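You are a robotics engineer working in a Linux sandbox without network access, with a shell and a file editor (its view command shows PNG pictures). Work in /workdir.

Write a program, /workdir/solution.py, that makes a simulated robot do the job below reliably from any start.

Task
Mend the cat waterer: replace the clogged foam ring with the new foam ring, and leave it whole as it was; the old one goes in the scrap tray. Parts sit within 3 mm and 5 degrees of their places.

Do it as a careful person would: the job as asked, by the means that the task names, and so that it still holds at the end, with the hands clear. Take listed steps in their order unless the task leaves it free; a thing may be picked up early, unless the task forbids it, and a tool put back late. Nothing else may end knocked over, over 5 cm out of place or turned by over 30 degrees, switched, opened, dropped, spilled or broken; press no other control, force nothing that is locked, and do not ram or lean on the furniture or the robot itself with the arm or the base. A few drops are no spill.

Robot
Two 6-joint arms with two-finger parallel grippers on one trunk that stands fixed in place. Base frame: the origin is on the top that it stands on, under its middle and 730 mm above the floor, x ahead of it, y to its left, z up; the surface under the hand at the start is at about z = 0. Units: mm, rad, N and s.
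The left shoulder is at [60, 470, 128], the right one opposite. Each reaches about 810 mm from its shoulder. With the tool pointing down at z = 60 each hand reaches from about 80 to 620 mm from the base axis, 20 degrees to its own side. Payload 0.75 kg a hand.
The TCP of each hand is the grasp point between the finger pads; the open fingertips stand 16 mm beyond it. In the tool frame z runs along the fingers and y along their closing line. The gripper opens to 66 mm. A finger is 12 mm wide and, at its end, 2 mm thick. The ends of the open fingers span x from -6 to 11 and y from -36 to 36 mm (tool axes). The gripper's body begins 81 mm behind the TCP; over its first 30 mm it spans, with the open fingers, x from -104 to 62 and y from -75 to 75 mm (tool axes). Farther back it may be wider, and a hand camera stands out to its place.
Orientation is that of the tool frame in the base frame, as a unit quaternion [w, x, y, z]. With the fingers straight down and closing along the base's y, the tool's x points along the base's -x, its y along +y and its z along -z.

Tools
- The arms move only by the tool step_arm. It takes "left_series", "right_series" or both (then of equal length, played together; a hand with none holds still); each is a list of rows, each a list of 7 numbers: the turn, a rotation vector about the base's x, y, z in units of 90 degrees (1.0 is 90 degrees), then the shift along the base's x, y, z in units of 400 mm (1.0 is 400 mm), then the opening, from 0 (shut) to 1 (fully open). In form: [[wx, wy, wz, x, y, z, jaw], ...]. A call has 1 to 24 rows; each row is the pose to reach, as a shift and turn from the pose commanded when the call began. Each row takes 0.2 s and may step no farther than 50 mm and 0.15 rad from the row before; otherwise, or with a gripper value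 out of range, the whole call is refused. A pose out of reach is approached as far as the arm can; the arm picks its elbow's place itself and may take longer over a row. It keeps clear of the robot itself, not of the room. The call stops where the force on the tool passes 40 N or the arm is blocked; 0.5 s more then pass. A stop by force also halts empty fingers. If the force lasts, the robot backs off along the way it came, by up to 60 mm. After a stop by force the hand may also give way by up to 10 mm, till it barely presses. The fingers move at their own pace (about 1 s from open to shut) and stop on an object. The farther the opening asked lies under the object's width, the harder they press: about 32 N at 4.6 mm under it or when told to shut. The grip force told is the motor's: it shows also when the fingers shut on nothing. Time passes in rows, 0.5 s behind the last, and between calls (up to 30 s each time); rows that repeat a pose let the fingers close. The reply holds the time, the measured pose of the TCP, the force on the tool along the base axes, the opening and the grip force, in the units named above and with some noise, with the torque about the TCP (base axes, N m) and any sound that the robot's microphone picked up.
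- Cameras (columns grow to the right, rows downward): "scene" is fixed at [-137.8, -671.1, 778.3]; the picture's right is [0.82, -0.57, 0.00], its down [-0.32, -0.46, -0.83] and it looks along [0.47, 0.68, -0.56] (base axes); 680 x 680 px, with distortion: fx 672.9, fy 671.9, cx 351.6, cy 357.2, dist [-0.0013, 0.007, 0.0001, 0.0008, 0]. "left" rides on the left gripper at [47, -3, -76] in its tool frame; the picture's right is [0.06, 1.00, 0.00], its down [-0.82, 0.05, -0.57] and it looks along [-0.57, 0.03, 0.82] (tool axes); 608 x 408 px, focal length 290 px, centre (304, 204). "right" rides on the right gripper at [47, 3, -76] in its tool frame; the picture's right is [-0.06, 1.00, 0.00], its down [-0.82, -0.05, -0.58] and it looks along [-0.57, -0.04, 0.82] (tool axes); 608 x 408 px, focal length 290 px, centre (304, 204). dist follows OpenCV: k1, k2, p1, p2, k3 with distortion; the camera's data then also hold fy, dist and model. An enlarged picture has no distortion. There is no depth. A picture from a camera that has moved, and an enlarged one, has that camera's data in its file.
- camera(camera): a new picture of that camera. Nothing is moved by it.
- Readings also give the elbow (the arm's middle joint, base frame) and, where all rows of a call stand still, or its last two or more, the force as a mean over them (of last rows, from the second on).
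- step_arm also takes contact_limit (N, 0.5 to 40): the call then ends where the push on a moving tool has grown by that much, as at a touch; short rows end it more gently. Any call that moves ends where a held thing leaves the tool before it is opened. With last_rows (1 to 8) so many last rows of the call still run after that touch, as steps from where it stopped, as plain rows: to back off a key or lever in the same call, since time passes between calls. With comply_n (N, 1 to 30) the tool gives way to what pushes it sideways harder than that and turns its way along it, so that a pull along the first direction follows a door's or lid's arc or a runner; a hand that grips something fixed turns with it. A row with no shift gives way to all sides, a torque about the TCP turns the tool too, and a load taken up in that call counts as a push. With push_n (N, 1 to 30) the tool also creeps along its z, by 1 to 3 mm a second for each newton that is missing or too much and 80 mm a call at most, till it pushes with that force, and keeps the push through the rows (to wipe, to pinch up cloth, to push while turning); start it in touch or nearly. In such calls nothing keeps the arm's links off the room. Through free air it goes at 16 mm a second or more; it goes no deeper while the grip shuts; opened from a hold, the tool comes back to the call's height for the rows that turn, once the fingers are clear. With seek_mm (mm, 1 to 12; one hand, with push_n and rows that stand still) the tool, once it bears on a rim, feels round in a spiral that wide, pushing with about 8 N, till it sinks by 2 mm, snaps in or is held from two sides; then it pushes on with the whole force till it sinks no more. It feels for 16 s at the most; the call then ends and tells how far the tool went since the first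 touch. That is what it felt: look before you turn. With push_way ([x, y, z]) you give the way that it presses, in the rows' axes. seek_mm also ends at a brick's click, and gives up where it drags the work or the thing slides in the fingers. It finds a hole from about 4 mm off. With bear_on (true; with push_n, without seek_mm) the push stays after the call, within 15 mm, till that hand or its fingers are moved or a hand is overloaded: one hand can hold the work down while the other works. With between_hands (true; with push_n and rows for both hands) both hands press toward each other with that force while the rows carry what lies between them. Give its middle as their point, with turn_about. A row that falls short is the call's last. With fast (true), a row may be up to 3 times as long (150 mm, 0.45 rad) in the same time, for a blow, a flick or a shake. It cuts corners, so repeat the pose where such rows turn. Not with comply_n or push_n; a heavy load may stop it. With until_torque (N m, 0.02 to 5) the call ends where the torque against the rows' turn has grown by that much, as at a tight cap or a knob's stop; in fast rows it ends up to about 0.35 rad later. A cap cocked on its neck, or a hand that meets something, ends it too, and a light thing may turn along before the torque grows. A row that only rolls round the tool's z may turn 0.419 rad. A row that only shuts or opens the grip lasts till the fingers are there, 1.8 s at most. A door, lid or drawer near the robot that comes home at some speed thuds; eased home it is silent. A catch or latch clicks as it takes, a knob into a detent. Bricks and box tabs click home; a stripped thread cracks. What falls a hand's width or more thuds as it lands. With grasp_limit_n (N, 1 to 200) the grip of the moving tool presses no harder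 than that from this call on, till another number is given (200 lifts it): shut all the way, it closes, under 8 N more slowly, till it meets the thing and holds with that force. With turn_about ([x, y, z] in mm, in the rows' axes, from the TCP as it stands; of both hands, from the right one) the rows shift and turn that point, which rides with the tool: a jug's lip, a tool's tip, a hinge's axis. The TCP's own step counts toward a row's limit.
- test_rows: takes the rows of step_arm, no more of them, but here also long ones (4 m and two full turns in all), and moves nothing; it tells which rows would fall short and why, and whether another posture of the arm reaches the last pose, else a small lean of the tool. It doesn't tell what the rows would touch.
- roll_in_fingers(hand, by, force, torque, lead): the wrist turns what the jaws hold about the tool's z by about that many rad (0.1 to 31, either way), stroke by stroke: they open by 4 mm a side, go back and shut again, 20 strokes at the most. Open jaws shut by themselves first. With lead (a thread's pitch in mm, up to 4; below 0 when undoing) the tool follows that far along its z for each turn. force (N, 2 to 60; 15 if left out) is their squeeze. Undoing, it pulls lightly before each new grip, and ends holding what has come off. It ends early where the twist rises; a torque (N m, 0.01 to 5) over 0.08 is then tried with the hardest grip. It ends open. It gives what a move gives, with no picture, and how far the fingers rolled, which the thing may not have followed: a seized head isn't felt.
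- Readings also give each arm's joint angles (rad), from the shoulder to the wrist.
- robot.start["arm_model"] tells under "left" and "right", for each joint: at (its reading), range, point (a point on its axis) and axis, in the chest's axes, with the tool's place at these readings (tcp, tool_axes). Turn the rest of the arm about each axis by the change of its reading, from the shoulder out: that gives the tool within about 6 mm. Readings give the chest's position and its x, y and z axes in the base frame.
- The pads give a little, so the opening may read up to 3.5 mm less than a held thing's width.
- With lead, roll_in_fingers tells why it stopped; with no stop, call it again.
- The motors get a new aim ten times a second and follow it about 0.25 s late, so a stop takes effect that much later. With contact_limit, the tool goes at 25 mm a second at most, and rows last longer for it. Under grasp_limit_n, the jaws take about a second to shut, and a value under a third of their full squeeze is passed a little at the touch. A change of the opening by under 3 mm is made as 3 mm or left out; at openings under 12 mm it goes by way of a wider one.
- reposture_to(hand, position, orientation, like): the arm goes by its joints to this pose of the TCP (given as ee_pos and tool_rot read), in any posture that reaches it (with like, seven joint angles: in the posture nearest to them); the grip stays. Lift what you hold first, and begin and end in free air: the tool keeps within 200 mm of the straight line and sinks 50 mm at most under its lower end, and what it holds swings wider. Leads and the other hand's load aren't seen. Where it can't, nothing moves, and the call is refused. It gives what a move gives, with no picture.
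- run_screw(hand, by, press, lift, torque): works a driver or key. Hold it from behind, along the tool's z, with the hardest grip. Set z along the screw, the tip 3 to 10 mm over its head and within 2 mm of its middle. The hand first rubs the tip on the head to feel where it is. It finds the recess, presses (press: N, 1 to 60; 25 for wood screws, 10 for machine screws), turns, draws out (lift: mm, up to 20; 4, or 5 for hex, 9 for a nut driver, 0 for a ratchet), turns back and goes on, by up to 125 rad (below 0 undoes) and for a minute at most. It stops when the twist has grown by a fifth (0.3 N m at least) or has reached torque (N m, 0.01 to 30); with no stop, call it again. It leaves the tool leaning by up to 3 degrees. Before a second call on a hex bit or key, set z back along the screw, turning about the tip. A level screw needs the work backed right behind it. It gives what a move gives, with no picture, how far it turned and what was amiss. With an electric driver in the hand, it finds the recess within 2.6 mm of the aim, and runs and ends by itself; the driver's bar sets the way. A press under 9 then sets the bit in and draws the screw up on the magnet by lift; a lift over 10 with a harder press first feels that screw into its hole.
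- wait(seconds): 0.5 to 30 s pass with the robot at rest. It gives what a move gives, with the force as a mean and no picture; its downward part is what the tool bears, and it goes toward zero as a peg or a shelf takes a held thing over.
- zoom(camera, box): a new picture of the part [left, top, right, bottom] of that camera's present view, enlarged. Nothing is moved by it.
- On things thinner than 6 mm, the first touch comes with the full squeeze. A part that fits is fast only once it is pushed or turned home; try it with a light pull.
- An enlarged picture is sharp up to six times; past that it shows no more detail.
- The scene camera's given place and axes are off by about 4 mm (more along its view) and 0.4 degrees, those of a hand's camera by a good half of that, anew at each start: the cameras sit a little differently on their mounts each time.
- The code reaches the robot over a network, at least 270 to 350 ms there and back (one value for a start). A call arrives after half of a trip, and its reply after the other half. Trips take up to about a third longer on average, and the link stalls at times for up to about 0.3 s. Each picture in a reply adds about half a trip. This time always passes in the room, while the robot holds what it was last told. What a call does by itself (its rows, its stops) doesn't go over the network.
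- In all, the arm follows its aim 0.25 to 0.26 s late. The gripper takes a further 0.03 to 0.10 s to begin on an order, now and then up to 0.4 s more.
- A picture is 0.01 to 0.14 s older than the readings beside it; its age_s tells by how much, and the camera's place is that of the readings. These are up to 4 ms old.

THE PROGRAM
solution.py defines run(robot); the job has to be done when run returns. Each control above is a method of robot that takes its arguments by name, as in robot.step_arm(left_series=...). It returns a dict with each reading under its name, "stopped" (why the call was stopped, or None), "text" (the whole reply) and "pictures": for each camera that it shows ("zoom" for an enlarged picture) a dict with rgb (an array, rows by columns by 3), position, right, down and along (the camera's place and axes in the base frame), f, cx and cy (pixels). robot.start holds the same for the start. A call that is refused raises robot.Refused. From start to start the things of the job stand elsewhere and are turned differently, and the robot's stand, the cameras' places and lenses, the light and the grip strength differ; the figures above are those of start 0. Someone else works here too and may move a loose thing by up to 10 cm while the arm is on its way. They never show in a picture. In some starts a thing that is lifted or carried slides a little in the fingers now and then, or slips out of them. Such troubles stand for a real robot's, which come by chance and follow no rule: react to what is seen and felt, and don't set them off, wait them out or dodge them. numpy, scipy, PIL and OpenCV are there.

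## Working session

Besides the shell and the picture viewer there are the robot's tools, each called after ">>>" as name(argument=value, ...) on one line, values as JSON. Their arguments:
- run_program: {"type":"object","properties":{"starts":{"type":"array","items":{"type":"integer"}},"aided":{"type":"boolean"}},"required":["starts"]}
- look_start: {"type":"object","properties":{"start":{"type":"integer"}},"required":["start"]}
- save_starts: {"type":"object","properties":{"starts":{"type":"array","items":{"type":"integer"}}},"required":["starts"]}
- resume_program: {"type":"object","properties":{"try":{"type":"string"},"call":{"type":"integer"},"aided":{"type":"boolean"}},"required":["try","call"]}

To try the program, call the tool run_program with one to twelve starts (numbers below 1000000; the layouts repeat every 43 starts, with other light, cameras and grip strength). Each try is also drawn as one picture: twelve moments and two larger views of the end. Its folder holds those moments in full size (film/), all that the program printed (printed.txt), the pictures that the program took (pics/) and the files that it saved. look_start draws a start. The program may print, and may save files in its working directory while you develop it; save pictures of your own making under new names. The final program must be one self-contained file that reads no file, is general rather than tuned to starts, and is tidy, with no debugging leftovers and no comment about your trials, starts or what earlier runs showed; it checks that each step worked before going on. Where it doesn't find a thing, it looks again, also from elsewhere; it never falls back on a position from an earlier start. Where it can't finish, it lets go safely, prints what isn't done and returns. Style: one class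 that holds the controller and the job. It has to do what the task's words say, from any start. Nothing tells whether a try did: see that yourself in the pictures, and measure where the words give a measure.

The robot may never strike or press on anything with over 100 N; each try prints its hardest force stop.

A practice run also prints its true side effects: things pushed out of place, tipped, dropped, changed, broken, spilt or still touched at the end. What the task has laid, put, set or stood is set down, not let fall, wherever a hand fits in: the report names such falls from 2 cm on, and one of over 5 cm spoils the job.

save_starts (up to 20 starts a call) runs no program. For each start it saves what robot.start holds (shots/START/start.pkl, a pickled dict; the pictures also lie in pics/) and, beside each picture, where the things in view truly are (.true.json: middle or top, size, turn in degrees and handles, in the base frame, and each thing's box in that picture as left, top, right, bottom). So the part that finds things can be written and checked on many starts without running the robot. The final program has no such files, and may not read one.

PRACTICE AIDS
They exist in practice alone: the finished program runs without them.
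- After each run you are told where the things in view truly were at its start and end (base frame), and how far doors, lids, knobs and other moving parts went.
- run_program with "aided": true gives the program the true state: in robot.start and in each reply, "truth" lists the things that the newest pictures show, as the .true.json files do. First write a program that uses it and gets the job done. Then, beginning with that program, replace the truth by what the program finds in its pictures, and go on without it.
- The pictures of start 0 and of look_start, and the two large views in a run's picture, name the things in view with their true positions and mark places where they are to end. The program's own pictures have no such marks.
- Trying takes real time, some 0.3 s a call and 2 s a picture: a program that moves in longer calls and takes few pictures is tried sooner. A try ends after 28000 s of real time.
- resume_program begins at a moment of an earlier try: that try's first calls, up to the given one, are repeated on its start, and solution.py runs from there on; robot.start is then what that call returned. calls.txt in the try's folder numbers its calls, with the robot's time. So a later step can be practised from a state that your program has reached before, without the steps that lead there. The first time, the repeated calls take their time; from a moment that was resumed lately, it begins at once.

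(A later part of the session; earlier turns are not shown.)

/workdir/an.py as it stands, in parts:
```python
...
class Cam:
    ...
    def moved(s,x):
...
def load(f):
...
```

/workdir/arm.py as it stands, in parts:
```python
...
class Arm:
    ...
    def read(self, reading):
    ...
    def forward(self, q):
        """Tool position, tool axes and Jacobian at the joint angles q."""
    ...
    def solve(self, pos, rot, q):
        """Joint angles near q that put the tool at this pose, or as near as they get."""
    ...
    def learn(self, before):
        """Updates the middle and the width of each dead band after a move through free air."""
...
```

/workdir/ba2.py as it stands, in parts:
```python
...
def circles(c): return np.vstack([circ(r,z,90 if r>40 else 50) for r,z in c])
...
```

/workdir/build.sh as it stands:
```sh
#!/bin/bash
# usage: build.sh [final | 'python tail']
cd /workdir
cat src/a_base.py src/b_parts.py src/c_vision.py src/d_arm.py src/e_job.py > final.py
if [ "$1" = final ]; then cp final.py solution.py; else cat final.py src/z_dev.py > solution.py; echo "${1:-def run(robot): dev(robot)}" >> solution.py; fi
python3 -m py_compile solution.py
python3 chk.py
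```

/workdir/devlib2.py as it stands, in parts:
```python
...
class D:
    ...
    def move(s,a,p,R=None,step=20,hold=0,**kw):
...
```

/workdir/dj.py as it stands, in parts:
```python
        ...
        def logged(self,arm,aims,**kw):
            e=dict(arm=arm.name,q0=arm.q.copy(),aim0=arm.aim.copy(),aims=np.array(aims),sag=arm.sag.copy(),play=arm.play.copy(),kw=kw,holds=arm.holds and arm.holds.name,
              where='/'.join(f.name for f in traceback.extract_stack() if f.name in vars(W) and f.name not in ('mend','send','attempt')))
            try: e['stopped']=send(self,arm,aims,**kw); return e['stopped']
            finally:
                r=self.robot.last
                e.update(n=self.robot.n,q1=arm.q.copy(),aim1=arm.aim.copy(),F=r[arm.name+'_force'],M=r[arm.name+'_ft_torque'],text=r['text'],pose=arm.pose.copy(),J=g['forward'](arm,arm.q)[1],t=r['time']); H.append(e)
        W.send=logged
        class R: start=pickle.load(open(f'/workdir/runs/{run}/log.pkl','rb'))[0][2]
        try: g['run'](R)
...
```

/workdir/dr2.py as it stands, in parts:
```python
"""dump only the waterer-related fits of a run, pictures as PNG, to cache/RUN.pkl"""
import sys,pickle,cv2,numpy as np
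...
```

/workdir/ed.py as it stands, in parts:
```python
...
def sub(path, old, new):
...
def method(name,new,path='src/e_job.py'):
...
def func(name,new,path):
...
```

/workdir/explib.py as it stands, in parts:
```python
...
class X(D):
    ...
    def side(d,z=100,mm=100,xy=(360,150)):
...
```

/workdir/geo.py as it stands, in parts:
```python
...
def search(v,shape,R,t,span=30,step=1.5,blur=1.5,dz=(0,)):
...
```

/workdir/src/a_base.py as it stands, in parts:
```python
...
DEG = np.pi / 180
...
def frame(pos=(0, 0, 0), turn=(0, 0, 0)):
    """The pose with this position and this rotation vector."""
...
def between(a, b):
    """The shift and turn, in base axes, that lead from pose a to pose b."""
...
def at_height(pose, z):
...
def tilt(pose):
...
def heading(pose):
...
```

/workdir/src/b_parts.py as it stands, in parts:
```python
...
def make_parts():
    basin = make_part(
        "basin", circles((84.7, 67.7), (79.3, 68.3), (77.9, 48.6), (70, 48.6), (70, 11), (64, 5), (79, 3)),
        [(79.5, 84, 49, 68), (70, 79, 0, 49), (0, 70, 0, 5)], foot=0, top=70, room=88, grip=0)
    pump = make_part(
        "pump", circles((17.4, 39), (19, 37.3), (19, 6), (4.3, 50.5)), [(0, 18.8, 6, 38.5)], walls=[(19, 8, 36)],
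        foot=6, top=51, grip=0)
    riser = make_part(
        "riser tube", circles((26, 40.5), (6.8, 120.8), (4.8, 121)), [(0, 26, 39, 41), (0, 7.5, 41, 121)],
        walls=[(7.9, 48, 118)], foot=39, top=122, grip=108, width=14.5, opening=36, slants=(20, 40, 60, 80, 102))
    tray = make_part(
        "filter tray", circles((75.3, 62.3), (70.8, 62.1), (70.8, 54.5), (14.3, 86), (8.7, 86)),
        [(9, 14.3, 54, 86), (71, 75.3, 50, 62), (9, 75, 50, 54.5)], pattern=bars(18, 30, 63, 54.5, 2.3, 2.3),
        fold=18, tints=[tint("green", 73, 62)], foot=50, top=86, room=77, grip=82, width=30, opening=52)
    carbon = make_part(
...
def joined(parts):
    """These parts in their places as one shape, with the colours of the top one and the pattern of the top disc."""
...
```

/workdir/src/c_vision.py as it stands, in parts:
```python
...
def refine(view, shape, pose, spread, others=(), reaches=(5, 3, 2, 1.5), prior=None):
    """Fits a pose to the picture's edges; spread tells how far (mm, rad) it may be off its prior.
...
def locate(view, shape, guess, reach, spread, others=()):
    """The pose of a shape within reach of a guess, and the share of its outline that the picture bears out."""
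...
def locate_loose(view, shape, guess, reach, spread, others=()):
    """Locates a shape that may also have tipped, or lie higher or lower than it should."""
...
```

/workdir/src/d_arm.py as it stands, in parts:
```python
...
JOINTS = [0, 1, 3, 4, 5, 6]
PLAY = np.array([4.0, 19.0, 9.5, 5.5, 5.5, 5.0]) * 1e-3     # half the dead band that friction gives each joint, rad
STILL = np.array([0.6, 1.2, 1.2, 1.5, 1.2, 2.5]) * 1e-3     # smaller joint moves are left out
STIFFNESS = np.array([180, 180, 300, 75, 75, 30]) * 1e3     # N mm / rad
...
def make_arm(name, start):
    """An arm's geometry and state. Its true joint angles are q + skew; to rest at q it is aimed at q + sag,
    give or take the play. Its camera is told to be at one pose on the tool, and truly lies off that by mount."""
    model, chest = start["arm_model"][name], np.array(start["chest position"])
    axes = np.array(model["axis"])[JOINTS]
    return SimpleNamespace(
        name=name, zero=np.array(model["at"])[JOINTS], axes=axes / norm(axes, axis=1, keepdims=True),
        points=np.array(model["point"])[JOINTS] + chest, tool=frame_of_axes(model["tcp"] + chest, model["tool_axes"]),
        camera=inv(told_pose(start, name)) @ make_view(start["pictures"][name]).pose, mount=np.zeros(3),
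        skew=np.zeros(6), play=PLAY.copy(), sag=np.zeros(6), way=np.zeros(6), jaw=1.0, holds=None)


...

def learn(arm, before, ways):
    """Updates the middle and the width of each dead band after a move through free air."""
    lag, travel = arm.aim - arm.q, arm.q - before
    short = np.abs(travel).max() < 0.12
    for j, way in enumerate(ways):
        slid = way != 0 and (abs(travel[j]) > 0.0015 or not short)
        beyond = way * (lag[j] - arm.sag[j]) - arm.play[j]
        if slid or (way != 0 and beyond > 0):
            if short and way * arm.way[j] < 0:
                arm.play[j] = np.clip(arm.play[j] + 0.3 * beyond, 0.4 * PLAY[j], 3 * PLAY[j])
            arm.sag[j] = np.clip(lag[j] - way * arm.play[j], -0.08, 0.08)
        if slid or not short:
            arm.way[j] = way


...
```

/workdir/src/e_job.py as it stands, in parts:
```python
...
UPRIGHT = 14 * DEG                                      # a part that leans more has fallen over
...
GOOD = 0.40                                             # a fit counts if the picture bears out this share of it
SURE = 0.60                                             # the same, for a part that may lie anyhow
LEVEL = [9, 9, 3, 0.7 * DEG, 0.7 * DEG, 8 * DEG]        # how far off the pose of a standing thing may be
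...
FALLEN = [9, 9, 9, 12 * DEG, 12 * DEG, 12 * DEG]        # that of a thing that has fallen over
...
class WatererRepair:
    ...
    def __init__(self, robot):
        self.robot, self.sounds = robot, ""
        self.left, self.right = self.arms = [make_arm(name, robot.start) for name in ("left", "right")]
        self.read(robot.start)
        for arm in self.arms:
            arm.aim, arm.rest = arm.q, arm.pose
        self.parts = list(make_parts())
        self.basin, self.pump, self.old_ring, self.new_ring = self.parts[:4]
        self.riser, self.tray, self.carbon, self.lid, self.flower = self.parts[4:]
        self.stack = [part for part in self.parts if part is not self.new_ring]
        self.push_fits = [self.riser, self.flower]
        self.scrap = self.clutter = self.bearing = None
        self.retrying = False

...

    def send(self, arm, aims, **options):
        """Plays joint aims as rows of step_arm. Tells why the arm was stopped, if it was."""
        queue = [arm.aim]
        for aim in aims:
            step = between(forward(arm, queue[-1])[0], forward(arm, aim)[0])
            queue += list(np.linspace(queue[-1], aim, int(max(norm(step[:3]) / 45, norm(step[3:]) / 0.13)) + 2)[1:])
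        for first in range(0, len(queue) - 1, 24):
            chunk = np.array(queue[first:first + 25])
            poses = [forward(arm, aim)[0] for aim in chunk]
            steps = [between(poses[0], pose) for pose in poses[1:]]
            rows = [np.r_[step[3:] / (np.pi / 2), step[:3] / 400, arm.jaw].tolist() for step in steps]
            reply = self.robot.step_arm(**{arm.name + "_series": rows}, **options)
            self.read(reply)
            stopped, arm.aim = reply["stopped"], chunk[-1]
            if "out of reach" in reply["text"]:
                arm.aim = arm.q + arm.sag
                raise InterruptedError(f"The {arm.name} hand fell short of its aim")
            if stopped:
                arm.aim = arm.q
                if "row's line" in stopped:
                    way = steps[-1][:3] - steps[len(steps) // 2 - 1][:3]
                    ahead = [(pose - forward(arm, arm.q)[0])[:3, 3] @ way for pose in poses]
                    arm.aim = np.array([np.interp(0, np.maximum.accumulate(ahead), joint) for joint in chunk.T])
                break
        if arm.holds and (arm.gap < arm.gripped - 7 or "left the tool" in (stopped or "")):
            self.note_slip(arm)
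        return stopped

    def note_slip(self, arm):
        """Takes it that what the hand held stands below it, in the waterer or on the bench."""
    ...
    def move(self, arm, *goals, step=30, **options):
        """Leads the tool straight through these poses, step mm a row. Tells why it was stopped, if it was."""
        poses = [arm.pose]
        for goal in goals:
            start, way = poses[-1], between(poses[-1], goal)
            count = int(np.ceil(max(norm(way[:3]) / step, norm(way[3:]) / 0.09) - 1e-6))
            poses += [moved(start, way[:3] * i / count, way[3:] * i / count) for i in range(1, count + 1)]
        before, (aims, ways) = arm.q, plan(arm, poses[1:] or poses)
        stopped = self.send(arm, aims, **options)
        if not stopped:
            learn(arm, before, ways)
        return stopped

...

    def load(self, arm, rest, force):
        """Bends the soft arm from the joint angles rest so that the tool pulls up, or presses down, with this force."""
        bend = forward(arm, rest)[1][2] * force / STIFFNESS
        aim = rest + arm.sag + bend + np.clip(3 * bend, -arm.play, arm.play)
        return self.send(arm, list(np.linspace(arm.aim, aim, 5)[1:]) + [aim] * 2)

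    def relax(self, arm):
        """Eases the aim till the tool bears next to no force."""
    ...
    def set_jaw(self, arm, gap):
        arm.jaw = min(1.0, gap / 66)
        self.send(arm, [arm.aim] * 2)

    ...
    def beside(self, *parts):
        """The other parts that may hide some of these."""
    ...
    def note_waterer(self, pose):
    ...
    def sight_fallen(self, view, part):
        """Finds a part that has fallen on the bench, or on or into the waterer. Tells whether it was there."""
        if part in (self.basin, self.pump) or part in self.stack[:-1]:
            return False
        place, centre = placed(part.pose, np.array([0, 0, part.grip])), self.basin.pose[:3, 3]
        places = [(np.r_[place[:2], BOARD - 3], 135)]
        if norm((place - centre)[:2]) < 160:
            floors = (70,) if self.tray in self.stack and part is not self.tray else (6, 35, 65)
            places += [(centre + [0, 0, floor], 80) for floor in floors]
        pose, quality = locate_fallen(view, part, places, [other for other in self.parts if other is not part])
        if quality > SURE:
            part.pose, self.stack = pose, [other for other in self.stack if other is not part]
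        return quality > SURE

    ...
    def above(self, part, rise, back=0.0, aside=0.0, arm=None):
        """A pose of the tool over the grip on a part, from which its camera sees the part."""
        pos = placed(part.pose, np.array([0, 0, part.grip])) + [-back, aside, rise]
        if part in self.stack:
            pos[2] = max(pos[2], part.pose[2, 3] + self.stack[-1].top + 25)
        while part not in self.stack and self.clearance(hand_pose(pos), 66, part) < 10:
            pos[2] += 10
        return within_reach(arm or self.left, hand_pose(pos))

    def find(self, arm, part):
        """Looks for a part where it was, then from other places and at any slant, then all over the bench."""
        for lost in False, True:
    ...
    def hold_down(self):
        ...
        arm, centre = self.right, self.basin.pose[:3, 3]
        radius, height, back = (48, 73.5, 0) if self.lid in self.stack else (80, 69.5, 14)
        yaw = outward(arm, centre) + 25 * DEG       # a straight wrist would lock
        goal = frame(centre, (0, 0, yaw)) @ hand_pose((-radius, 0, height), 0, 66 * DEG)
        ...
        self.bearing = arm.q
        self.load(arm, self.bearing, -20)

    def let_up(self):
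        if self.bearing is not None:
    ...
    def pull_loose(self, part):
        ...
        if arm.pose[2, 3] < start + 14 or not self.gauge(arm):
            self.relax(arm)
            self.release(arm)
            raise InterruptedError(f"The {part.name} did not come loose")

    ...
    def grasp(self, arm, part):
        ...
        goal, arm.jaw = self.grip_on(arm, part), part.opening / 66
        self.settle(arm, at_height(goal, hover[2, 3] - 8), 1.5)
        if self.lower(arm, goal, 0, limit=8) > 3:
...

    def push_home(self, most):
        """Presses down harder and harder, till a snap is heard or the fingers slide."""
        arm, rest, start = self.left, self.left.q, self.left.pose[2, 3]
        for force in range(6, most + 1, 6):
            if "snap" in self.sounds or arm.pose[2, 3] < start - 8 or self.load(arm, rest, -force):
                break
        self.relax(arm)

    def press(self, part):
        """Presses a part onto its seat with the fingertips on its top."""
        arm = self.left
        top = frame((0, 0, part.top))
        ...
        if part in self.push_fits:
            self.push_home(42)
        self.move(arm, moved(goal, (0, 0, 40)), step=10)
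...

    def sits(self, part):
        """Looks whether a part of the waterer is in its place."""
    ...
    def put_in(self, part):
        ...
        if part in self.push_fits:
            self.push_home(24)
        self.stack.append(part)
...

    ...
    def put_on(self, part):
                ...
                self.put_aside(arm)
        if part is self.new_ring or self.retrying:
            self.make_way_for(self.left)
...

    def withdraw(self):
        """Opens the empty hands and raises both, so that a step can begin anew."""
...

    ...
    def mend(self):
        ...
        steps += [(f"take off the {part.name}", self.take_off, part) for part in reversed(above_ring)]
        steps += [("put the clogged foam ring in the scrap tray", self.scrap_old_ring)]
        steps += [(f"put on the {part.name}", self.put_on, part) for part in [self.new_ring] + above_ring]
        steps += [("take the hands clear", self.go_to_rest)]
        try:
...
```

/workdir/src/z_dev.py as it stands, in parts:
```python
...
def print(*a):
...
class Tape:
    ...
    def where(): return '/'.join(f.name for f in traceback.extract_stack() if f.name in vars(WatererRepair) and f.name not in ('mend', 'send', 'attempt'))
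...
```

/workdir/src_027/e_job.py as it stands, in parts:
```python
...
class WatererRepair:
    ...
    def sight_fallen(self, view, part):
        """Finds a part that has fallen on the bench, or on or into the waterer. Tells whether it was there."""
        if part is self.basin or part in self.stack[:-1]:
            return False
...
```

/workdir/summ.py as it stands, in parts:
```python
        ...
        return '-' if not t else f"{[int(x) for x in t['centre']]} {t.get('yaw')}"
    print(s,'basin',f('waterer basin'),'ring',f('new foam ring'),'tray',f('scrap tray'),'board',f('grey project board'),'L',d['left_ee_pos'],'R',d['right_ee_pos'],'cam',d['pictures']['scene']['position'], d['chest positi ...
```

```bash
cd /workdir && cat > t_anch.py <<'E'
exec(open('lib.py').read())
import collections
R=collections.defaultdict(list)
for f in sorted(glob.glob('cache/J_031*')):
    run=f[8:-4]; st=pickle.load(open(f'runs/{run}/log.pkl','rb'))[0][2]
    for p in st['pictures'].values(): p['rgb']=cv2.imdecode(p['png'],1)
    arm=make_arm('left',st)
    H=[e for e in pickle.load(open(f,'rb')) if e['arm']=='left']
    for name,gain,play in (('joint',0,PLAY),('cart',1,PLAY),('half',.5,PLAY),('cart2',1,np.array([3,20,10,3.5,5,5])*1e-3)):
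        aim=H[0]['q0'].copy(); sag=np.zeros(6); ok=False
        for e in H:
            P0=forward(arm,e['aim0'])[0]; C0=forward(arm,aim)[0]; q=e['q0'].copy(); way=np.zeros(6)
            for a in e['aims']:
                s=between(P0,forward(arm,a)[0]); aim=solve(arm,moved(C0,s[:3],s[3:]),aim+0)
                new=np.clip(q,aim-sag-play,aim-sag+play); way=np.where(np.abs(new-q)>1e-4,np.sign(new-q),way); q=new
            free=not e.get('stopped') and 'load' not in e['where'] and 'relax' not in e['where'] and 'stopped' in e
            kind=e['where'].replace('/move','').split('/')[-1]
            if free and ok and kind in('travel','rise','lower','settle'):
                d=between(forward(arm,q)[0],forward(arm,e['q1'])[0]); R[kind,name].append((norm(d[:2]),abs(d[2])))
            if e.get('stopped') or 'stopped' not in e: aim=e['q1']+sag; ok=False
            elif not free: ok=False
            elif kind!='set_jaw':
                moved_=np.abs(e['q1']-e['q0'])>0.0015
                way=np.where(way!=0,way,np.sign(e['q1']-e['q0']))
                sag=np.where(moved_,aim-e['q1']-way*play,sag)
                aim=aim-gain*sag; sag=sag*(1-gain); ok=ok or moved_[1:3].all()
for k in sorted(R):
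    v=np.array(R[k]); print(k,len(v),'xy med/90/max',np.percentile(v[:,0],[50,90,99]),'z',np.percentile(v[:,1],[50,90,99]))
E
OMP_NUM_THREADS=1 timeout 550 python3 t_anch.py
```

```text
('lower', 'cart') 137 xy med/90/max [1.83 3.1  5.14] z [0.87 2.96 5.26]
('lower', 'cart2') 137 xy med/90/max [1.89 3.21 5.28] z [0.91 3.15 5.22]
('lower', 'half') 137 xy med/90/max [1.84 3.09 5.1 ] z [0.9  2.82 5.24]
('lower', 'joint') 137 xy med/90/max [ 2.27  5.76 10.56] z [1.2  3.54 6.8 ]
('rise', 'cart') 108 xy med/90/max [2.73 4.55 8.01] z [1.43 3.81 6.32]
('rise', 'cart2') 108 xy med/90/max [3.   4.74 8.28] z [1.48 4.06 6.28]
('rise', 'half') 108 xy med/90/max [2.69 4.3  7.7 ] z [1.43 3.74 6.06]
('rise', 'joint') 108 xy med/90/max [ 4.49 12.72 27.16] z [ 2.23  6.67 13.77]
('settle', 'cart') 477 xy med/90/max [1.33 2.81 4.33] z [0.91 2.7  6.56]
('settle', 'cart2') 477 xy med/90/max [1.14 2.6  4.05] z [0.89 2.75 6.41]
('settle', 'half') 477 xy med/90/max [1.3  2.81 4.18] z [0.91 2.68 6.29]
('settle', 'joint') 477 xy med/90/max [1.42 2.95 5.9 ] z [0.95 3.02 7.67]
('travel', 'cart') 429 xy med/90/max [2.55 4.77 6.81] z [ 3.01  9.08 14.54]
('travel', 'cart2') 429 xy med/90/max [2.41 4.49 6.93] z [ 3.27 10.22 17.08]
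('travel', 'half') 429 xy med/90/max [2.75 4.95 7.18] z [ 2.81  8.98 15.49]
('travel', 'joint') 429 xy med/90/max [ 5.61 19.18 35.59] z [ 3.21 12.95 24.69]
```

```bash
cd /workdir && cat > t_anch2.py <<'E'
exec(open('lib.py').read())
rows=[]
play=np.array([3,20,10,3.5,5,5])*1e-3
for f in sorted(glob.glob('cache/J_031*')):
    run=f[8:-4]; st=pickle.load(open(f'runs/{run}/log.pkl','rb'))[0][2]
    for p in st['pictures'].values(): p['rgb']=cv2.imdecode(p['png'],1)
    arm=make_arm('left',st)
    H=[e for e in pickle.load(open(f,'rb')) if e['arm']=='left']
    aim=H[0]['q0'].copy(); prev=[None]*6
    for e in H:
        P0=forward(arm,e['aim0'])[0]; C0=forward(arm,aim)[0]; q=e['q0'].copy(); way=np.zeros(6); A=[aim]; Q=[q]
        for a in e['aims']:
            s=between(P0,forward(arm,a)[0]); aim=solve(arm,moved(C0,s[:3],s[3:]),aim+0); A.append(aim)
            new=np.clip(q,aim-play,aim+play); way=np.where(np.abs(new-q)>1e-4,np.sign(new-q),way); q=new; Q.append(q)
        free=not e.get('stopped') and 'load' not in e['where'] and 'relax' not in e['where'] and 'stopped' in e
        kind=e['where'].replace('/move','').split('/')[-1]
        if e.get('stopped') or 'stopped' not in e: aim=e['q1'].copy(); prev=[None]*6
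        elif not free: prev=[None]*6
        elif kind!='set_jaw':
            dq=e['q1']-e['q0']; way=np.where(way!=0,way,np.sign(dq))
            for j in range(6):
                if abs(dq[j])>0.0015:
                    arm_=e['J'][2,j]/400; last=(Q[-1]-Q[-2])[j]*1e3*(1 if not e['kw'] else 1)
                    w={'steel top':1}.get(e['holds'],0)
                    ft=np.array([way[j],way[j]*(abs(arm_)-1),arm_,w*arm_,last/10,np.tanh(last/5),way[j]*(len(e['aims'])<3)])
                    if prev[j] is not None and 'insert' not in e['where'][-18:] : rows.append((run,j,kind,(e['q1']-aim+way*play)[j]*1e3,ft-prev[j]))
                    prev[j]=ft; aim[j]=e['q1'][j]+way[j]*play[j]
pickle.dump(rows,open('cache/rows.pkl','wb'))
print('way, way*arm, arm, w*arm, last/10, tanh(last/5), way*short')
for j in range(6):
    y=np.array([r[3] for r in rows if r[1]==j]); X=np.array([r[4] for r in rows if r[1]==j])
    c=np.linalg.lstsq(np.r_[X,np.eye(7)*.5],np.r_[y,np.zeros(7)],rcond=None)[0]; print(j,len(y),'%.2f -> %.2f'%(y.std(),(y-X@c).std()),c)
    o=[]
    for run in sorted({r[0] for r in rows}):
        m=np.array([r[0]==run for r in rows if r[1]==j]); r=(y-X@c)[m]; x=X[m,0]; o.append(r@x/(x@x))
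    print('    per-run play dev',np.array(o))
E
OMP_NUM_THREADS=1 timeout 550 python3 t_anch2.py
```

```text
way, way*arm, arm, w*arm, last/10, tanh(last/5), way*short
0 691 6.73 -> 5.90 [ 1.1  -1.1   0.    0.    0.57 -3.72  0.55]
    per-run play dev [ 0.13  0.14 -0.49  0.03 -0.27 -1.06 -0.01  0.94]
1 830 10.95 -> 9.50 [  7.11  -6.43 -19.99  -6.83   0.25  -9.24   0.7 ]
    per-run play dev [-1.85  0.21 -0.6  -0.11  1.84  0.59  0.9  -0.75]
2 862 12.52 -> 11.43 [ 7.48 -0.46 24.25  8.25 -0.39 -4.15 -2.09]
    per-run play dev [ 0.65  0.2  -0.22  1.16 -0.37  0.68 -0.65 -1.89]
3 706 10.05 -> 8.86 [ 13.1   10.85 101.61   3.81  -1.03  -3.82   1.82]
    per-run play dev [ 1.34 -0.02 -0.43 -0.53 -0.38  0.05  0.03 -0.44]
4 877 9.91 -> 9.19 [ 0.22 -5.92 -8.1   1.49 -0.79 -4.24 -1.21]
    per-run play dev [ 0.71 -0.49 -0.22  0.55  0.04 -0.15 -0.81  0.03]
5 781 10.38 -> 8.10 [ 2.69 -2.67  0.02  0.    0.39 -4.61 -0.58]
    per-run play dev [ 0.09  0.14  0.32 -0.74 -0.13 -0.65 -0.52  1.44]
```

```bash
cd /workdir && cat > t_anch3.py <<'E'
import pickle,numpy as np
np.set_printoptions(precision=2,suppress=True,linewidth=200)
rows=pickle.load(open('cache/rows.pkl','rb'))
print('way, way*arm, arm, w*arm, last/10, tanh(last/5), way*short')
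for kinds in (('settle','lower','set_down'),('travel','rise')):
  for j in range(4):
    R=[r for r in rows if r[1]==j and r[2] in kinds]
    y=np.array([r[3] for r in R]); X=np.array([r[4] for r in R]); X[:,1]*=j in(1,2); X[:,2]*=j in (1,2); w=np.ones(len(y))
    for _ in range(10):
        c=np.linalg.lstsq(np.r_[X*w[:,None],np.eye(7)*.3],np.r_[y*w,np.zeros(7)],rcond=None)[0]; r=y-X@c; w=1/np.sqrt(1+(r/4)**2)
    print(kinds[0],j,len(y),np.percentile(abs(y),[50,90]),np.percentile(abs(r),[50,90]),c)
E
python3 t_anch3.py
```

```text
way, way*arm, arm, w*arm, last/10, tanh(last/5), way*short
settle 0 291 [2.81 6.83] [1.69 4.87] [ 1.9  -0.    0.    0.   -0.01 -2.6   0.45]
settle 1 341 [3.45 9.86] [2.8  6.44] [ 1.24 -9.89 -8.42 -0.77  0.47 -2.78  2.22]
settle 2 377 [ 5.02 11.85] [3.14 9.61] [ 8.72  3.68 14.1   1.15 -0.69 -4.11 -1.97]
settle 3 306 [3.99 8.52] [2.33 5.73] [ 2.7  -0.    0.    0.04  0.14 -3.83  1.38]
travel 0 400 [ 4.95 13.45] [ 4.06 12.53] [ 2.21  0.    0.   -0.    0.54 -3.29  0.27]
travel 1 489 [ 8.03 21.4 ] [ 7.42 17.94] [  8.17  -8.73 -24.61  -9.48  -0.04 -10.44  -3.28]
travel 2 485 [ 9.83 25.04] [ 8.68 22.83] [ 9.84 -5.08 15.87  9.08 -0.39 -7.74 -7.56]
travel 3 400 [ 7.08 20.7 ] [ 6.12 20.05] [  2.72  -0.     0.     0.98   5.09 -10.95   0.75]
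```

```bash
cd /workdir && cat > t_anch4.py <<'E'
exec(open('lib.py').read())
import re,collections
play=np.array([3,20,8,3.5,5,5])*1e-3; R=collections.defaultdict(list); out=[]
for f in sorted(glob.glob('cache/J_031*')):
    run=f[8:-4]; st=pickle.load(open(f'runs/{run}/log.pkl','rb'))[0][2]
    for p in st['pictures'].values(): p['rgb']=cv2.imdecode(p['png'],1)
    arm=make_arm('left',st)
    H=[e for e in pickle.load(open(f,'rb')) if e['arm']=='left']
    aim=H[0]['q0'].copy(); ok=False; pend=None
    for e in H:
        P0=forward(arm,e['aim0'])[0]; C0=forward(arm,aim)[0]; q=e['q0'].copy(); way=np.zeros(6); C=[C0[:3,3]]
        for a in e['aims']:
            s=between(P0,forward(arm,a)[0]); c=moved(C0,s[:3],s[3:]); aim=solve(arm,c,aim+0); C.append(c[:3,3])
            new=np.clip(q,aim-play,aim+play); way=np.where(np.abs(new-q)>1e-4,np.sign(new-q),way); q=new
        free=not e.get('stopped') and 'load' not in e['where'] and 'relax' not in e['where'] and 'stopped' in e
        kind=e['where'].replace('/move','').split('/')[-1]
        if e.get('stopped') or 'stopped' not in e:
            pend=None
            if ok and "row's line" in (e.get('stopped') or '') and len(C)<=25:
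                pend=(np.array(C),int(re.search(r'row (\d+)',e['stopped'])[1]),forward(arm,e['q1'])[0][:3,3],e)
            aim=e['q1'].copy(); ok=False; shift=np.zeros(3)
        elif not free: pass
        elif kind!='set_jaw':
            dq=e['q1']-e['q0']; m=np.abs(dq)>0.0015; way=np.where(way!=0,way,np.sign(dq))
            new=np.where(m,e['q1']+way*play,aim)
            if pend: shift=shift+(forward(arm,new)[0]-forward(arm,aim)[0])[:3,3]
            aim=new; ok=ok or m[1:3].all()
            if ok and pend:
                C,k,p,e0=pend; pend=None; true=p+shift; d=C[k]-C[k-1]; t=(p-C[k-1])@d/(d@d)
                D=C[-1]-C[(len(C)-1)//2]; ah=(C-p)@D
                cands=dict(measured=p,line=C[k-1]+t*d,clamp=C[k-1]+np.clip(t,0,1)*d,rowend=C[k],mine=np.array([np.interp(0,np.maximum.accumulate(ah),c) for c in C.T]))
                for n,c in cands.items(): R[n].append(true-c)
                out.append((run[-2:],e0['n'],k,len(C)-1,round(t,1),d,true-cands['line'],true-cands['clamp']))
for n,v in R.items():
    v=np.array(v); print(n,len(v),'mean',v.mean(0),'xy',np.percentile(norm(v[:,:2],axis=1),[50,90]),'z',np.percentile(abs(v[:,2]),[50,90]),'zstd',v[:,2].std())
for o in out[::2]: print(*o)
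E
OMP_NUM_THREADS=1 timeout 550 python3 t_anch4.py
```

```text
measured 69 mean [-0.41  0.3  -1.27] xy [1.74 2.94] z [1.51 3.62] zstd 1.8761396137145905
line 69 mean [ 1.39 -1.21 -1.01] xy [2.72 5.51] z [1.47 3.28] zstd 1.9247799751026418
clamp 69 mean [ 1.31 -1.36 11.7 ] xy [2.67 4.93] z [12.26 15.33] zstd 3.6152729983580185
rowend 69 mean [ 1.37 -1.49 15.06] xy [2.74 5.03] z [15.58 18.58] zstd 3.5636286707755978
mine 69 mean [ 1.31 -1.21 -0.64] xy [2.82 4.83] z [1.44 3.53] zstd 2.2769406575132036
28 43 6 8 -4.3 [ 0.12  0.   -3.47] [ 0.96  1.94 -2.29] [ 0.44  1.93 12.79]
28 73 5 8 -3.6 [ 0.15 -0.13 -3.31] [ 4.79 -3.52  0.18] [ 4.24 -3.07 12.05]
28 114 17 17 -4.8 [ 0.01 -0.   -3.48] [ 0.9   0.31 -3.84] [ 0.86  0.32 12.84]
28 256 8 8 -5.6 [-0.14 -0.07 -3.28] [ 0.04 -1.66 -5.74] [ 0.82 -1.29 12.53]
28 352 8 8 -3.9 [ 0.12  0.03 -3.41] [-0.87 -0.13 -3.2 ] [-1.33 -0.25 10.12]
29 61 6 8 -4.7 [ 0.43  0.03 -3.47] [ 5.34 -1.17 -0.65] [ 3.3  -1.3  15.64]
29 93 8 8 -3.2 [-0.19 -0.09 -3.39] [-2.79 -2.5   2.82] [-2.19 -2.23 13.73]
29 136 5 8 -2.2 [-0.    0.11 -3.45] [-0.39 -1.48  2.66] [-0.38 -1.71 10.18]
29 283 8 8 -4.4 [-0.11 -0.02 -3.42] [-1.71 -2.08 -2.44] [-1.22 -2.01 12.47]
30 55 6 8 -5.2 [-0.03  0.06 -3.41] [ 2.38 -1.88 -1.49] [ 2.52 -2.19 16.08]
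30 87 5 8 -3.7 [ 0.02  0.18 -3.21] [ 1.86 -1.25 -0.65] [ 1.8  -1.9  11.27]
30 130 5 8 -3.6 [ 0.13 -0.04 -3.13] [ 2.27 -2.38  1.33] [ 1.8  -2.22 12.72]
30 167 7 7 -4.5 [-0.05 -0.02 -3.45] [ 1.49 -1.96 -3.47] [ 1.71 -1.84 11.92]
31 39 6 8 -6.1 [-0.18  0.06 -3.23] [-1.56 -2.08 -4.58] [-0.47 -2.44 15.1 ]
31 75 8 8 -3.5 [-0.07  0.02 -3.26] [ 1.57 -2.69  0.98] [ 1.82 -2.77 12.38]
31 159 9 9 -3.0 [ 0.13  0.21 -3.07] [4.28 2.24 0.84] [ 3.88  1.62 10.03]
31 248 2 2 -2.7 [ 0.07 -2.08 -1.79] [-1.   -7.16  1.47] [-1.18 -1.46  6.37]
32 43 8 8 -4.5 [-0.31 -0.02 -3.23] [ 2.52 -1.4   0.46] [ 3.91 -1.32 14.99]
32 73 5 8 -3.9 [ 0.19  0.04 -3.13] [ 5.02 -2.63 -0.79] [ 4.29 -2.77 11.32]
32 117 15 18 -4.5 [ 0.02  0.04 -3.35] [-0.36 -0.94 -1.88] [-0.44 -1.12 13.26]
32 195 5 7 -5.1 [ 0.11 -0.09 -3.5 ] [-0.63 -1.51 -1.46] [-1.2  -1.07 16.31]
33 43 6 8 -5.9 [ 0.11  0.03 -3.36] [ 0.01 -2.87 -5.1 ] [-0.64 -3.07 14.54]
33 76 5 9 -3.0 [-0.03  0.16 -3.15] [ 1.97 -0.57  0.11] [ 2.06 -1.07  9.71]
33 117 18 18 -4.3 [ 0.08 -0.05 -3.36] [ 0.82 -1.27 -0.38] [ 0.46 -1.04 14.01]
33 197 7 7 -4.4 [-0.03 -0.01 -3.45] [ 0.59 -3.38 -2.39] [ 0.74 -3.33 12.85]
33 272 1 1 -0.1 [-5.63  6.22 -4.88] [0.38 2.3  2.77] [0.71 1.94 3.05]
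34 41 8 8 -4.8 [ 0.03  0.08 -3.21] [ 2.09 -1.75 -1.47] [ 1.95 -2.11 14.04]
34 73 5 8 -3.9 [ 0.16 -0.21 -3.1 ] [ 0.07 -2.72  0.02] [-0.56 -1.87 12.26]
34 122 15 17 -4.6 [ 0.02 -0.13 -3.51] [ 0.44  0.18 -0.14] [ 0.36  0.78 16.16]
34 188 17 17 -3.8 [ 0.07 -0.03 -3.44] [-0.36  0.47 -2.38] [-0.61  0.58 10.65]
34 311 9 9 -5.5 [-0.12  0.13 -3.27] [ 1.41 -3.73 -1.53] [ 2.07 -4.47 16.4 ]
40 60 6 8 -4.2 [ 0.35  1.67 -3.43] [ 5.99  5.07 -2.29] [ 4.52 -1.98 12.22]
40 93 8 8 -3.8 [ 0.09  0.65 -3.33] [ 5.45  2.94 -2.99] [5.11 0.47 9.62]
40 154 6 8 -3.6 [ 0.08  0.26 -3.43] [ 2.77 -2.31  0.42] [ 2.47 -3.26 12.91]
40 293 7 7 0.3 [ 0.27 -0.29 -3.37] [ 5.96  0.51 -2.4 ] [ 5.96  0.51 -2.4 ]
```

```bash
cd /workdir && cp -r src src_031 && python3 - <<'E'
from ed import *
# ---- arm model
sub(D,'''PLAY = np.array([4.0, 19.0, 9.5, 5.5, 5.5, 5.0]) * 1e-3     # half the dead band that friction gives each joint, rad
''','''PLAY = np.array([2.0, 8.0, 5.0, 2.2, 3.5, 3.5]) * 1e-3      # half the dead band that friction gives each joint, rad
PLAY_GROWTH = np.array([0, 25, 0, 0, 0, 0]) * 1e-6          # and what it gains for each mm of the hand's lever
''')
sub(D,'''    """An arm's geometry and state. Its true joint angles are q + skew; to rest at q it is aimed at q + sag,
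    give or take the play. Its camera is told to be at one pose on the tool, and truly lies off that by mount."""''',
'''    """An arm's geometry and state. Its joints read q, truly stand at q + skew, and are commanded to aim.
    Its camera is told to be at one pose on the tool, and truly lies off that by mount."""''')
sub(D,'''        skew=np.zeros(6), play=PLAY.copy(), sag=np.zeros(6), way=np.zeros(6), jaw=1.0, holds=None)''','''        skew=np.zeros(6), jaw=1.0, holds=None)''')
func('plan','''
def play(arm, q):
    return PLAY + PLAY_GROWTH * np.abs(forward(arm, q)[1][2])


def plan(arm, poses):
    """Joint aims that lead the tool through these poses in spite of the friction, and each joint's last way."""
    q, held, lag, way, aims = arm.q, arm.q, arm.aim - arm.q, np.zeros(6), []
    for pose in poses:
        q = solve(arm, pose, q + arm.skew) - arm.skew
        if q[2] < min(0.35, arm.q[2] - 0.02):       # a straight elbow can't be steered
            raise InterruptedError(f"The {arm.name} arm does not reach that far")
        moves, band = np.abs(q - held) > STILL, play(arm, q)
        way = np.where(moves, np.sign(q - held), way)
        held = np.where(moves | (way * (q - held) > 0), q, held)
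        lag = np.where(way != 0, way * band, np.clip(lag, -band / 2, band / 2))
        aims.append(held + lag)
    return aims, way
''',D)
func('learn','''
def anchor(arm, before, way):
    """Corrects the aim on record after a move: a joint that was sent on trails its aim by the play, or by less if
    it has not moved. The rows count from the aim, so what is amiss in it then stays out of later moves."""
    travel, expected = np.abs(arm.q - before), arm.q + way * play(arm, arm.q)
    slid = (travel > 0.0015) | (travel.max() > 0.12)
    arm.aim = np.where((way != 0) & (slid | (way * (arm.aim - expected) > 0)), expected, arm.aim)
''',D)
method('send','''
    def send(self, arm, aims, **options):
        """Plays joint aims as rows of step_arm, and lets the arm come to rest. Tells why it was stopped, if it was."""
        queue = [arm.aim]
        for aim in aims + aims[-1:] * 2:
            step = between(forward(arm, queue[-1])[0], forward(arm, aim)[0])
            queue += list(np.linspace(queue[-1], aim, int(max(norm(step[:3]) / 45, norm(step[3:]) / 0.13)) + 2)[1:])
        for first in range(0, len(queue) - 1, 24):
            chunk = queue[first:first + 25]
            poses = [forward(arm, aim)[0] for aim in chunk]
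            steps = [between(poses[0], pose) for pose in poses[1:]]
            rows = [np.r_[step[3:] / (np.pi / 2), step[:3] / 400, arm.jaw].tolist() for step in steps]
            reply = self.robot.step_arm(**{arm.name + "_series": rows}, **options)
            self.read(reply)
            stopped, short = reply["stopped"], "out of reach" in reply["text"]
            arm.aim = arm.q if stopped or short else chunk[-1]
            if short:
                raise InterruptedError(f"The {arm.name} hand fell short of its aim")
            if stopped:
                break
        if arm.holds and (arm.gap < arm.gripped - 7 or "left the tool" in (stopped or "")):
            self.note_slip(arm)
        return stopped
''')
sub(E,'''        before, (aims, ways) = arm.q, plan(arm, poses[1:] or poses)''','''        before, (aims, way) = arm.q, plan(arm, poses[1:] or poses)''')
sub(E,'learn(arm, before, ways)','anchor(arm, before, way)')
method('load','''
    def load(self, arm, rest, force):
        """Bends the soft arm from the joint angles rest so that the tool pulls up, or presses down, with this force."""
        bend, band = forward(arm, rest)[1][2] * force / STIFFNESS, play(arm, rest)
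        return self.send(arm, list(np.linspace(arm.aim, rest + bend + np.clip(3 * bend, -band, band), 5)[1:]))
''')
method('relax','''
    def bear(self, arm, force):
        """Shifts the aim till a tool that is held fast reads this downward push, and none to the side."""
        for _ in range(3):
            excess = arm.force - [0, 0, force]
            if norm(excess) > 4:
                self.send(arm, [arm.aim + 0.8 * (excess @ forward(arm, arm.q)[1][:3]) / STIFFNESS])
''')
sub(E,'self.send(arm, [arm.aim] * 2)','self.send(arm, [arm.aim])')
sub(E,'''            self.relax(arm)
            self.release''','''            self.bear(arm, 0)
            self.release''')
method('push_home','''
    def push_home(self, most):
        """Presses down harder and harder, till a snap is heard, the fingers slide or the push reaches most."""
        arm, rest, start = self.left, self.left.q, self.left.pose[2, 3]
        for force in range(5, 51, 5):
            if "snap" in self.sounds or arm.pose[2, 3] < start - 8 or arm.force[2] > most:
                break
            if self.load(arm, rest, -force):
                break
        self.bear(arm, 0)
''')
sub(E,'self.push_home(42)','self.push_home(31)')
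sub(E,'self.push_home(24)','self.push_home(25)')
sub(E,'(48, 73.5, 0) if self.lid','(37, 73.5, 0) if self.lid')
sub(E,'''        self.load(arm, self.bearing, -20)
''','''        self.load(arm, self.bearing, -20)
        self.bear(arm, 30)
''')
sub(E,'hover[2, 3] - 8), 1.5)','hover[2, 3] - 16), 1.5)')
# ---- pump
sub(B,'''        "pump", circles((17.4, 39), (19, 37.3), (19, 6), (4.3, 50.5)), [(0, 18.8, 6, 38.5)], walls=[(19, 8, 36)],
        foot=6, top=51, grip=0)''','''        "pump", circles((16.9, 37.5), (18.6, 6.3)), [(0, 18.6, 6, 35.5), (0, 16.9, 35, 37.5)], walls=[(18.7, 8, 35)],
        foot=6, top=49, grip=34, width=37.4, opening=58, slants=(25, 55, 90))''')
sub(E,'self.push_fits = [self.riser, self.flower]','self.push_fits = [self.pump, self.riser, self.flower]')
method('sight','''
    def sight_waterer(self, view, reach):
        """Finds the waterer in a view, within reach of where it was, and notes its pose. Tells whether it was there."""
        core = [member for member in self.stack if member in (self.basin, self.pump, self.riser)]
        shape = joined(self.stack if len(core) > 1 else core)       # without the pump, a ring may stand anywhere
        whole, quality = locate(view, shape, frame(self.basin.pose[:3, 3]), reach, LEVEL)
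        if self.riser not in self.stack:                            # a pump that was torn loose may be off its place
            core = [self.basin]
        spread = [2, 2, 0.3, 0.1 * DEG, 0.1 * DEG, 0.1 * DEG] if self.lid in self.stack else LEVEL
        others = [(member.solids, whole) for member in self.stack if member not in core]
        pose, alone = refine(view, joined(core), whole, spread, others, (4, 3, 2, 1.5))
        found = quality > GOOD or alone > GOOD and len(core) == 1
        if found:
            self.note_waterer(whole)
            self.basin.pose = pose
        return found

    def sight(self, view, part, reach):
        """Finds a part in a view, within reach of where it was, and notes its pose. Tells whether it was there."""
        guess, least = part.pose, GOOD
        if part in self.stack and self.sight_waterer(view, reach):
            if part is self.basin:
                return True
            guess, reach = frame(part.pose[:3, 3]), 40 if self.stack == [self.basin, part] else 3
        elif part in self.stack:        # what lies under it may be askew
            reach, least = 15, SURE
        pose, quality = locate_loose(view, part, guess, reach, LEVEL if tilt(guess) < UPRIGHT else FALLEN,
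                                     self.beside(part))
        if quality > least:
            part.pose = pose
        return quality > least
''')
sub(E,'if part in (self.basin, self.pump) or part in self.stack[:-1]:','if part is self.basin or part in self.stack[:-1]:')
sub(E,'''        if part is self.new_ring or self.retrying:''','''        if part in (self.pump, self.new_ring) or self.retrying:''')
sub(E,'''    def withdraw(self):''','''    def seat_pump(self):
        """The pull on the riser tube can tear the pump loose too, with a third pop. It is then fitted anew."""
        if self.pump in self.parts:
            if self.pump not in self.stack or self.sounds.count("pop") > 2 or not self.sits(self.pump):
                self.put_on(self.pump)

    def withdraw(self):''')
sub(E,'''        steps += [("put the clogged foam ring in the scrap tray", self.scrap_old_ring)]
''','''        steps += [("put the clogged foam ring in the scrap tray", self.scrap_old_ring)]
        steps += [("see that the pump sits", self.seat_pump)]
''')
# ---- cocked discs come off along the waterer's axis
sub(E,'''        if part in self.stack:
            self.stack.remove(part)
            part.heading = heading(part.pose)
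''','''        if part in self.stack:
            self.stack.remove(part)
            part.heading = heading(part.pose)
            if self.riser in self.stack and tilt(part.pose) > 4 * DEG:      # a cocked disc would drag the tube along
                goal = frame(self.basin.pose[:3, 3], (0, 0, part.heading)) @ inv(arm.held)
                goal = at_height(goal, arm.pose[2, 3] + 5)
                self.move(arm, goal, step=2, contact_limit=10)
''')
E
grep -n 'sag\|arm.play\|arm.way' src/*.py; sed -i "s/, \"play\", a.play \* 1e3//" src/z_dev.py; sed -i "s/sag=arm.sag.copy(),play=arm.play.copy(),/sag=getattr(arm,'sag',np.zeros(6)).copy(),play=getattr(arm,'play',np.zeros(6)).copy(),/" dj.py; ./build.sh
```

```text
(no output)
```

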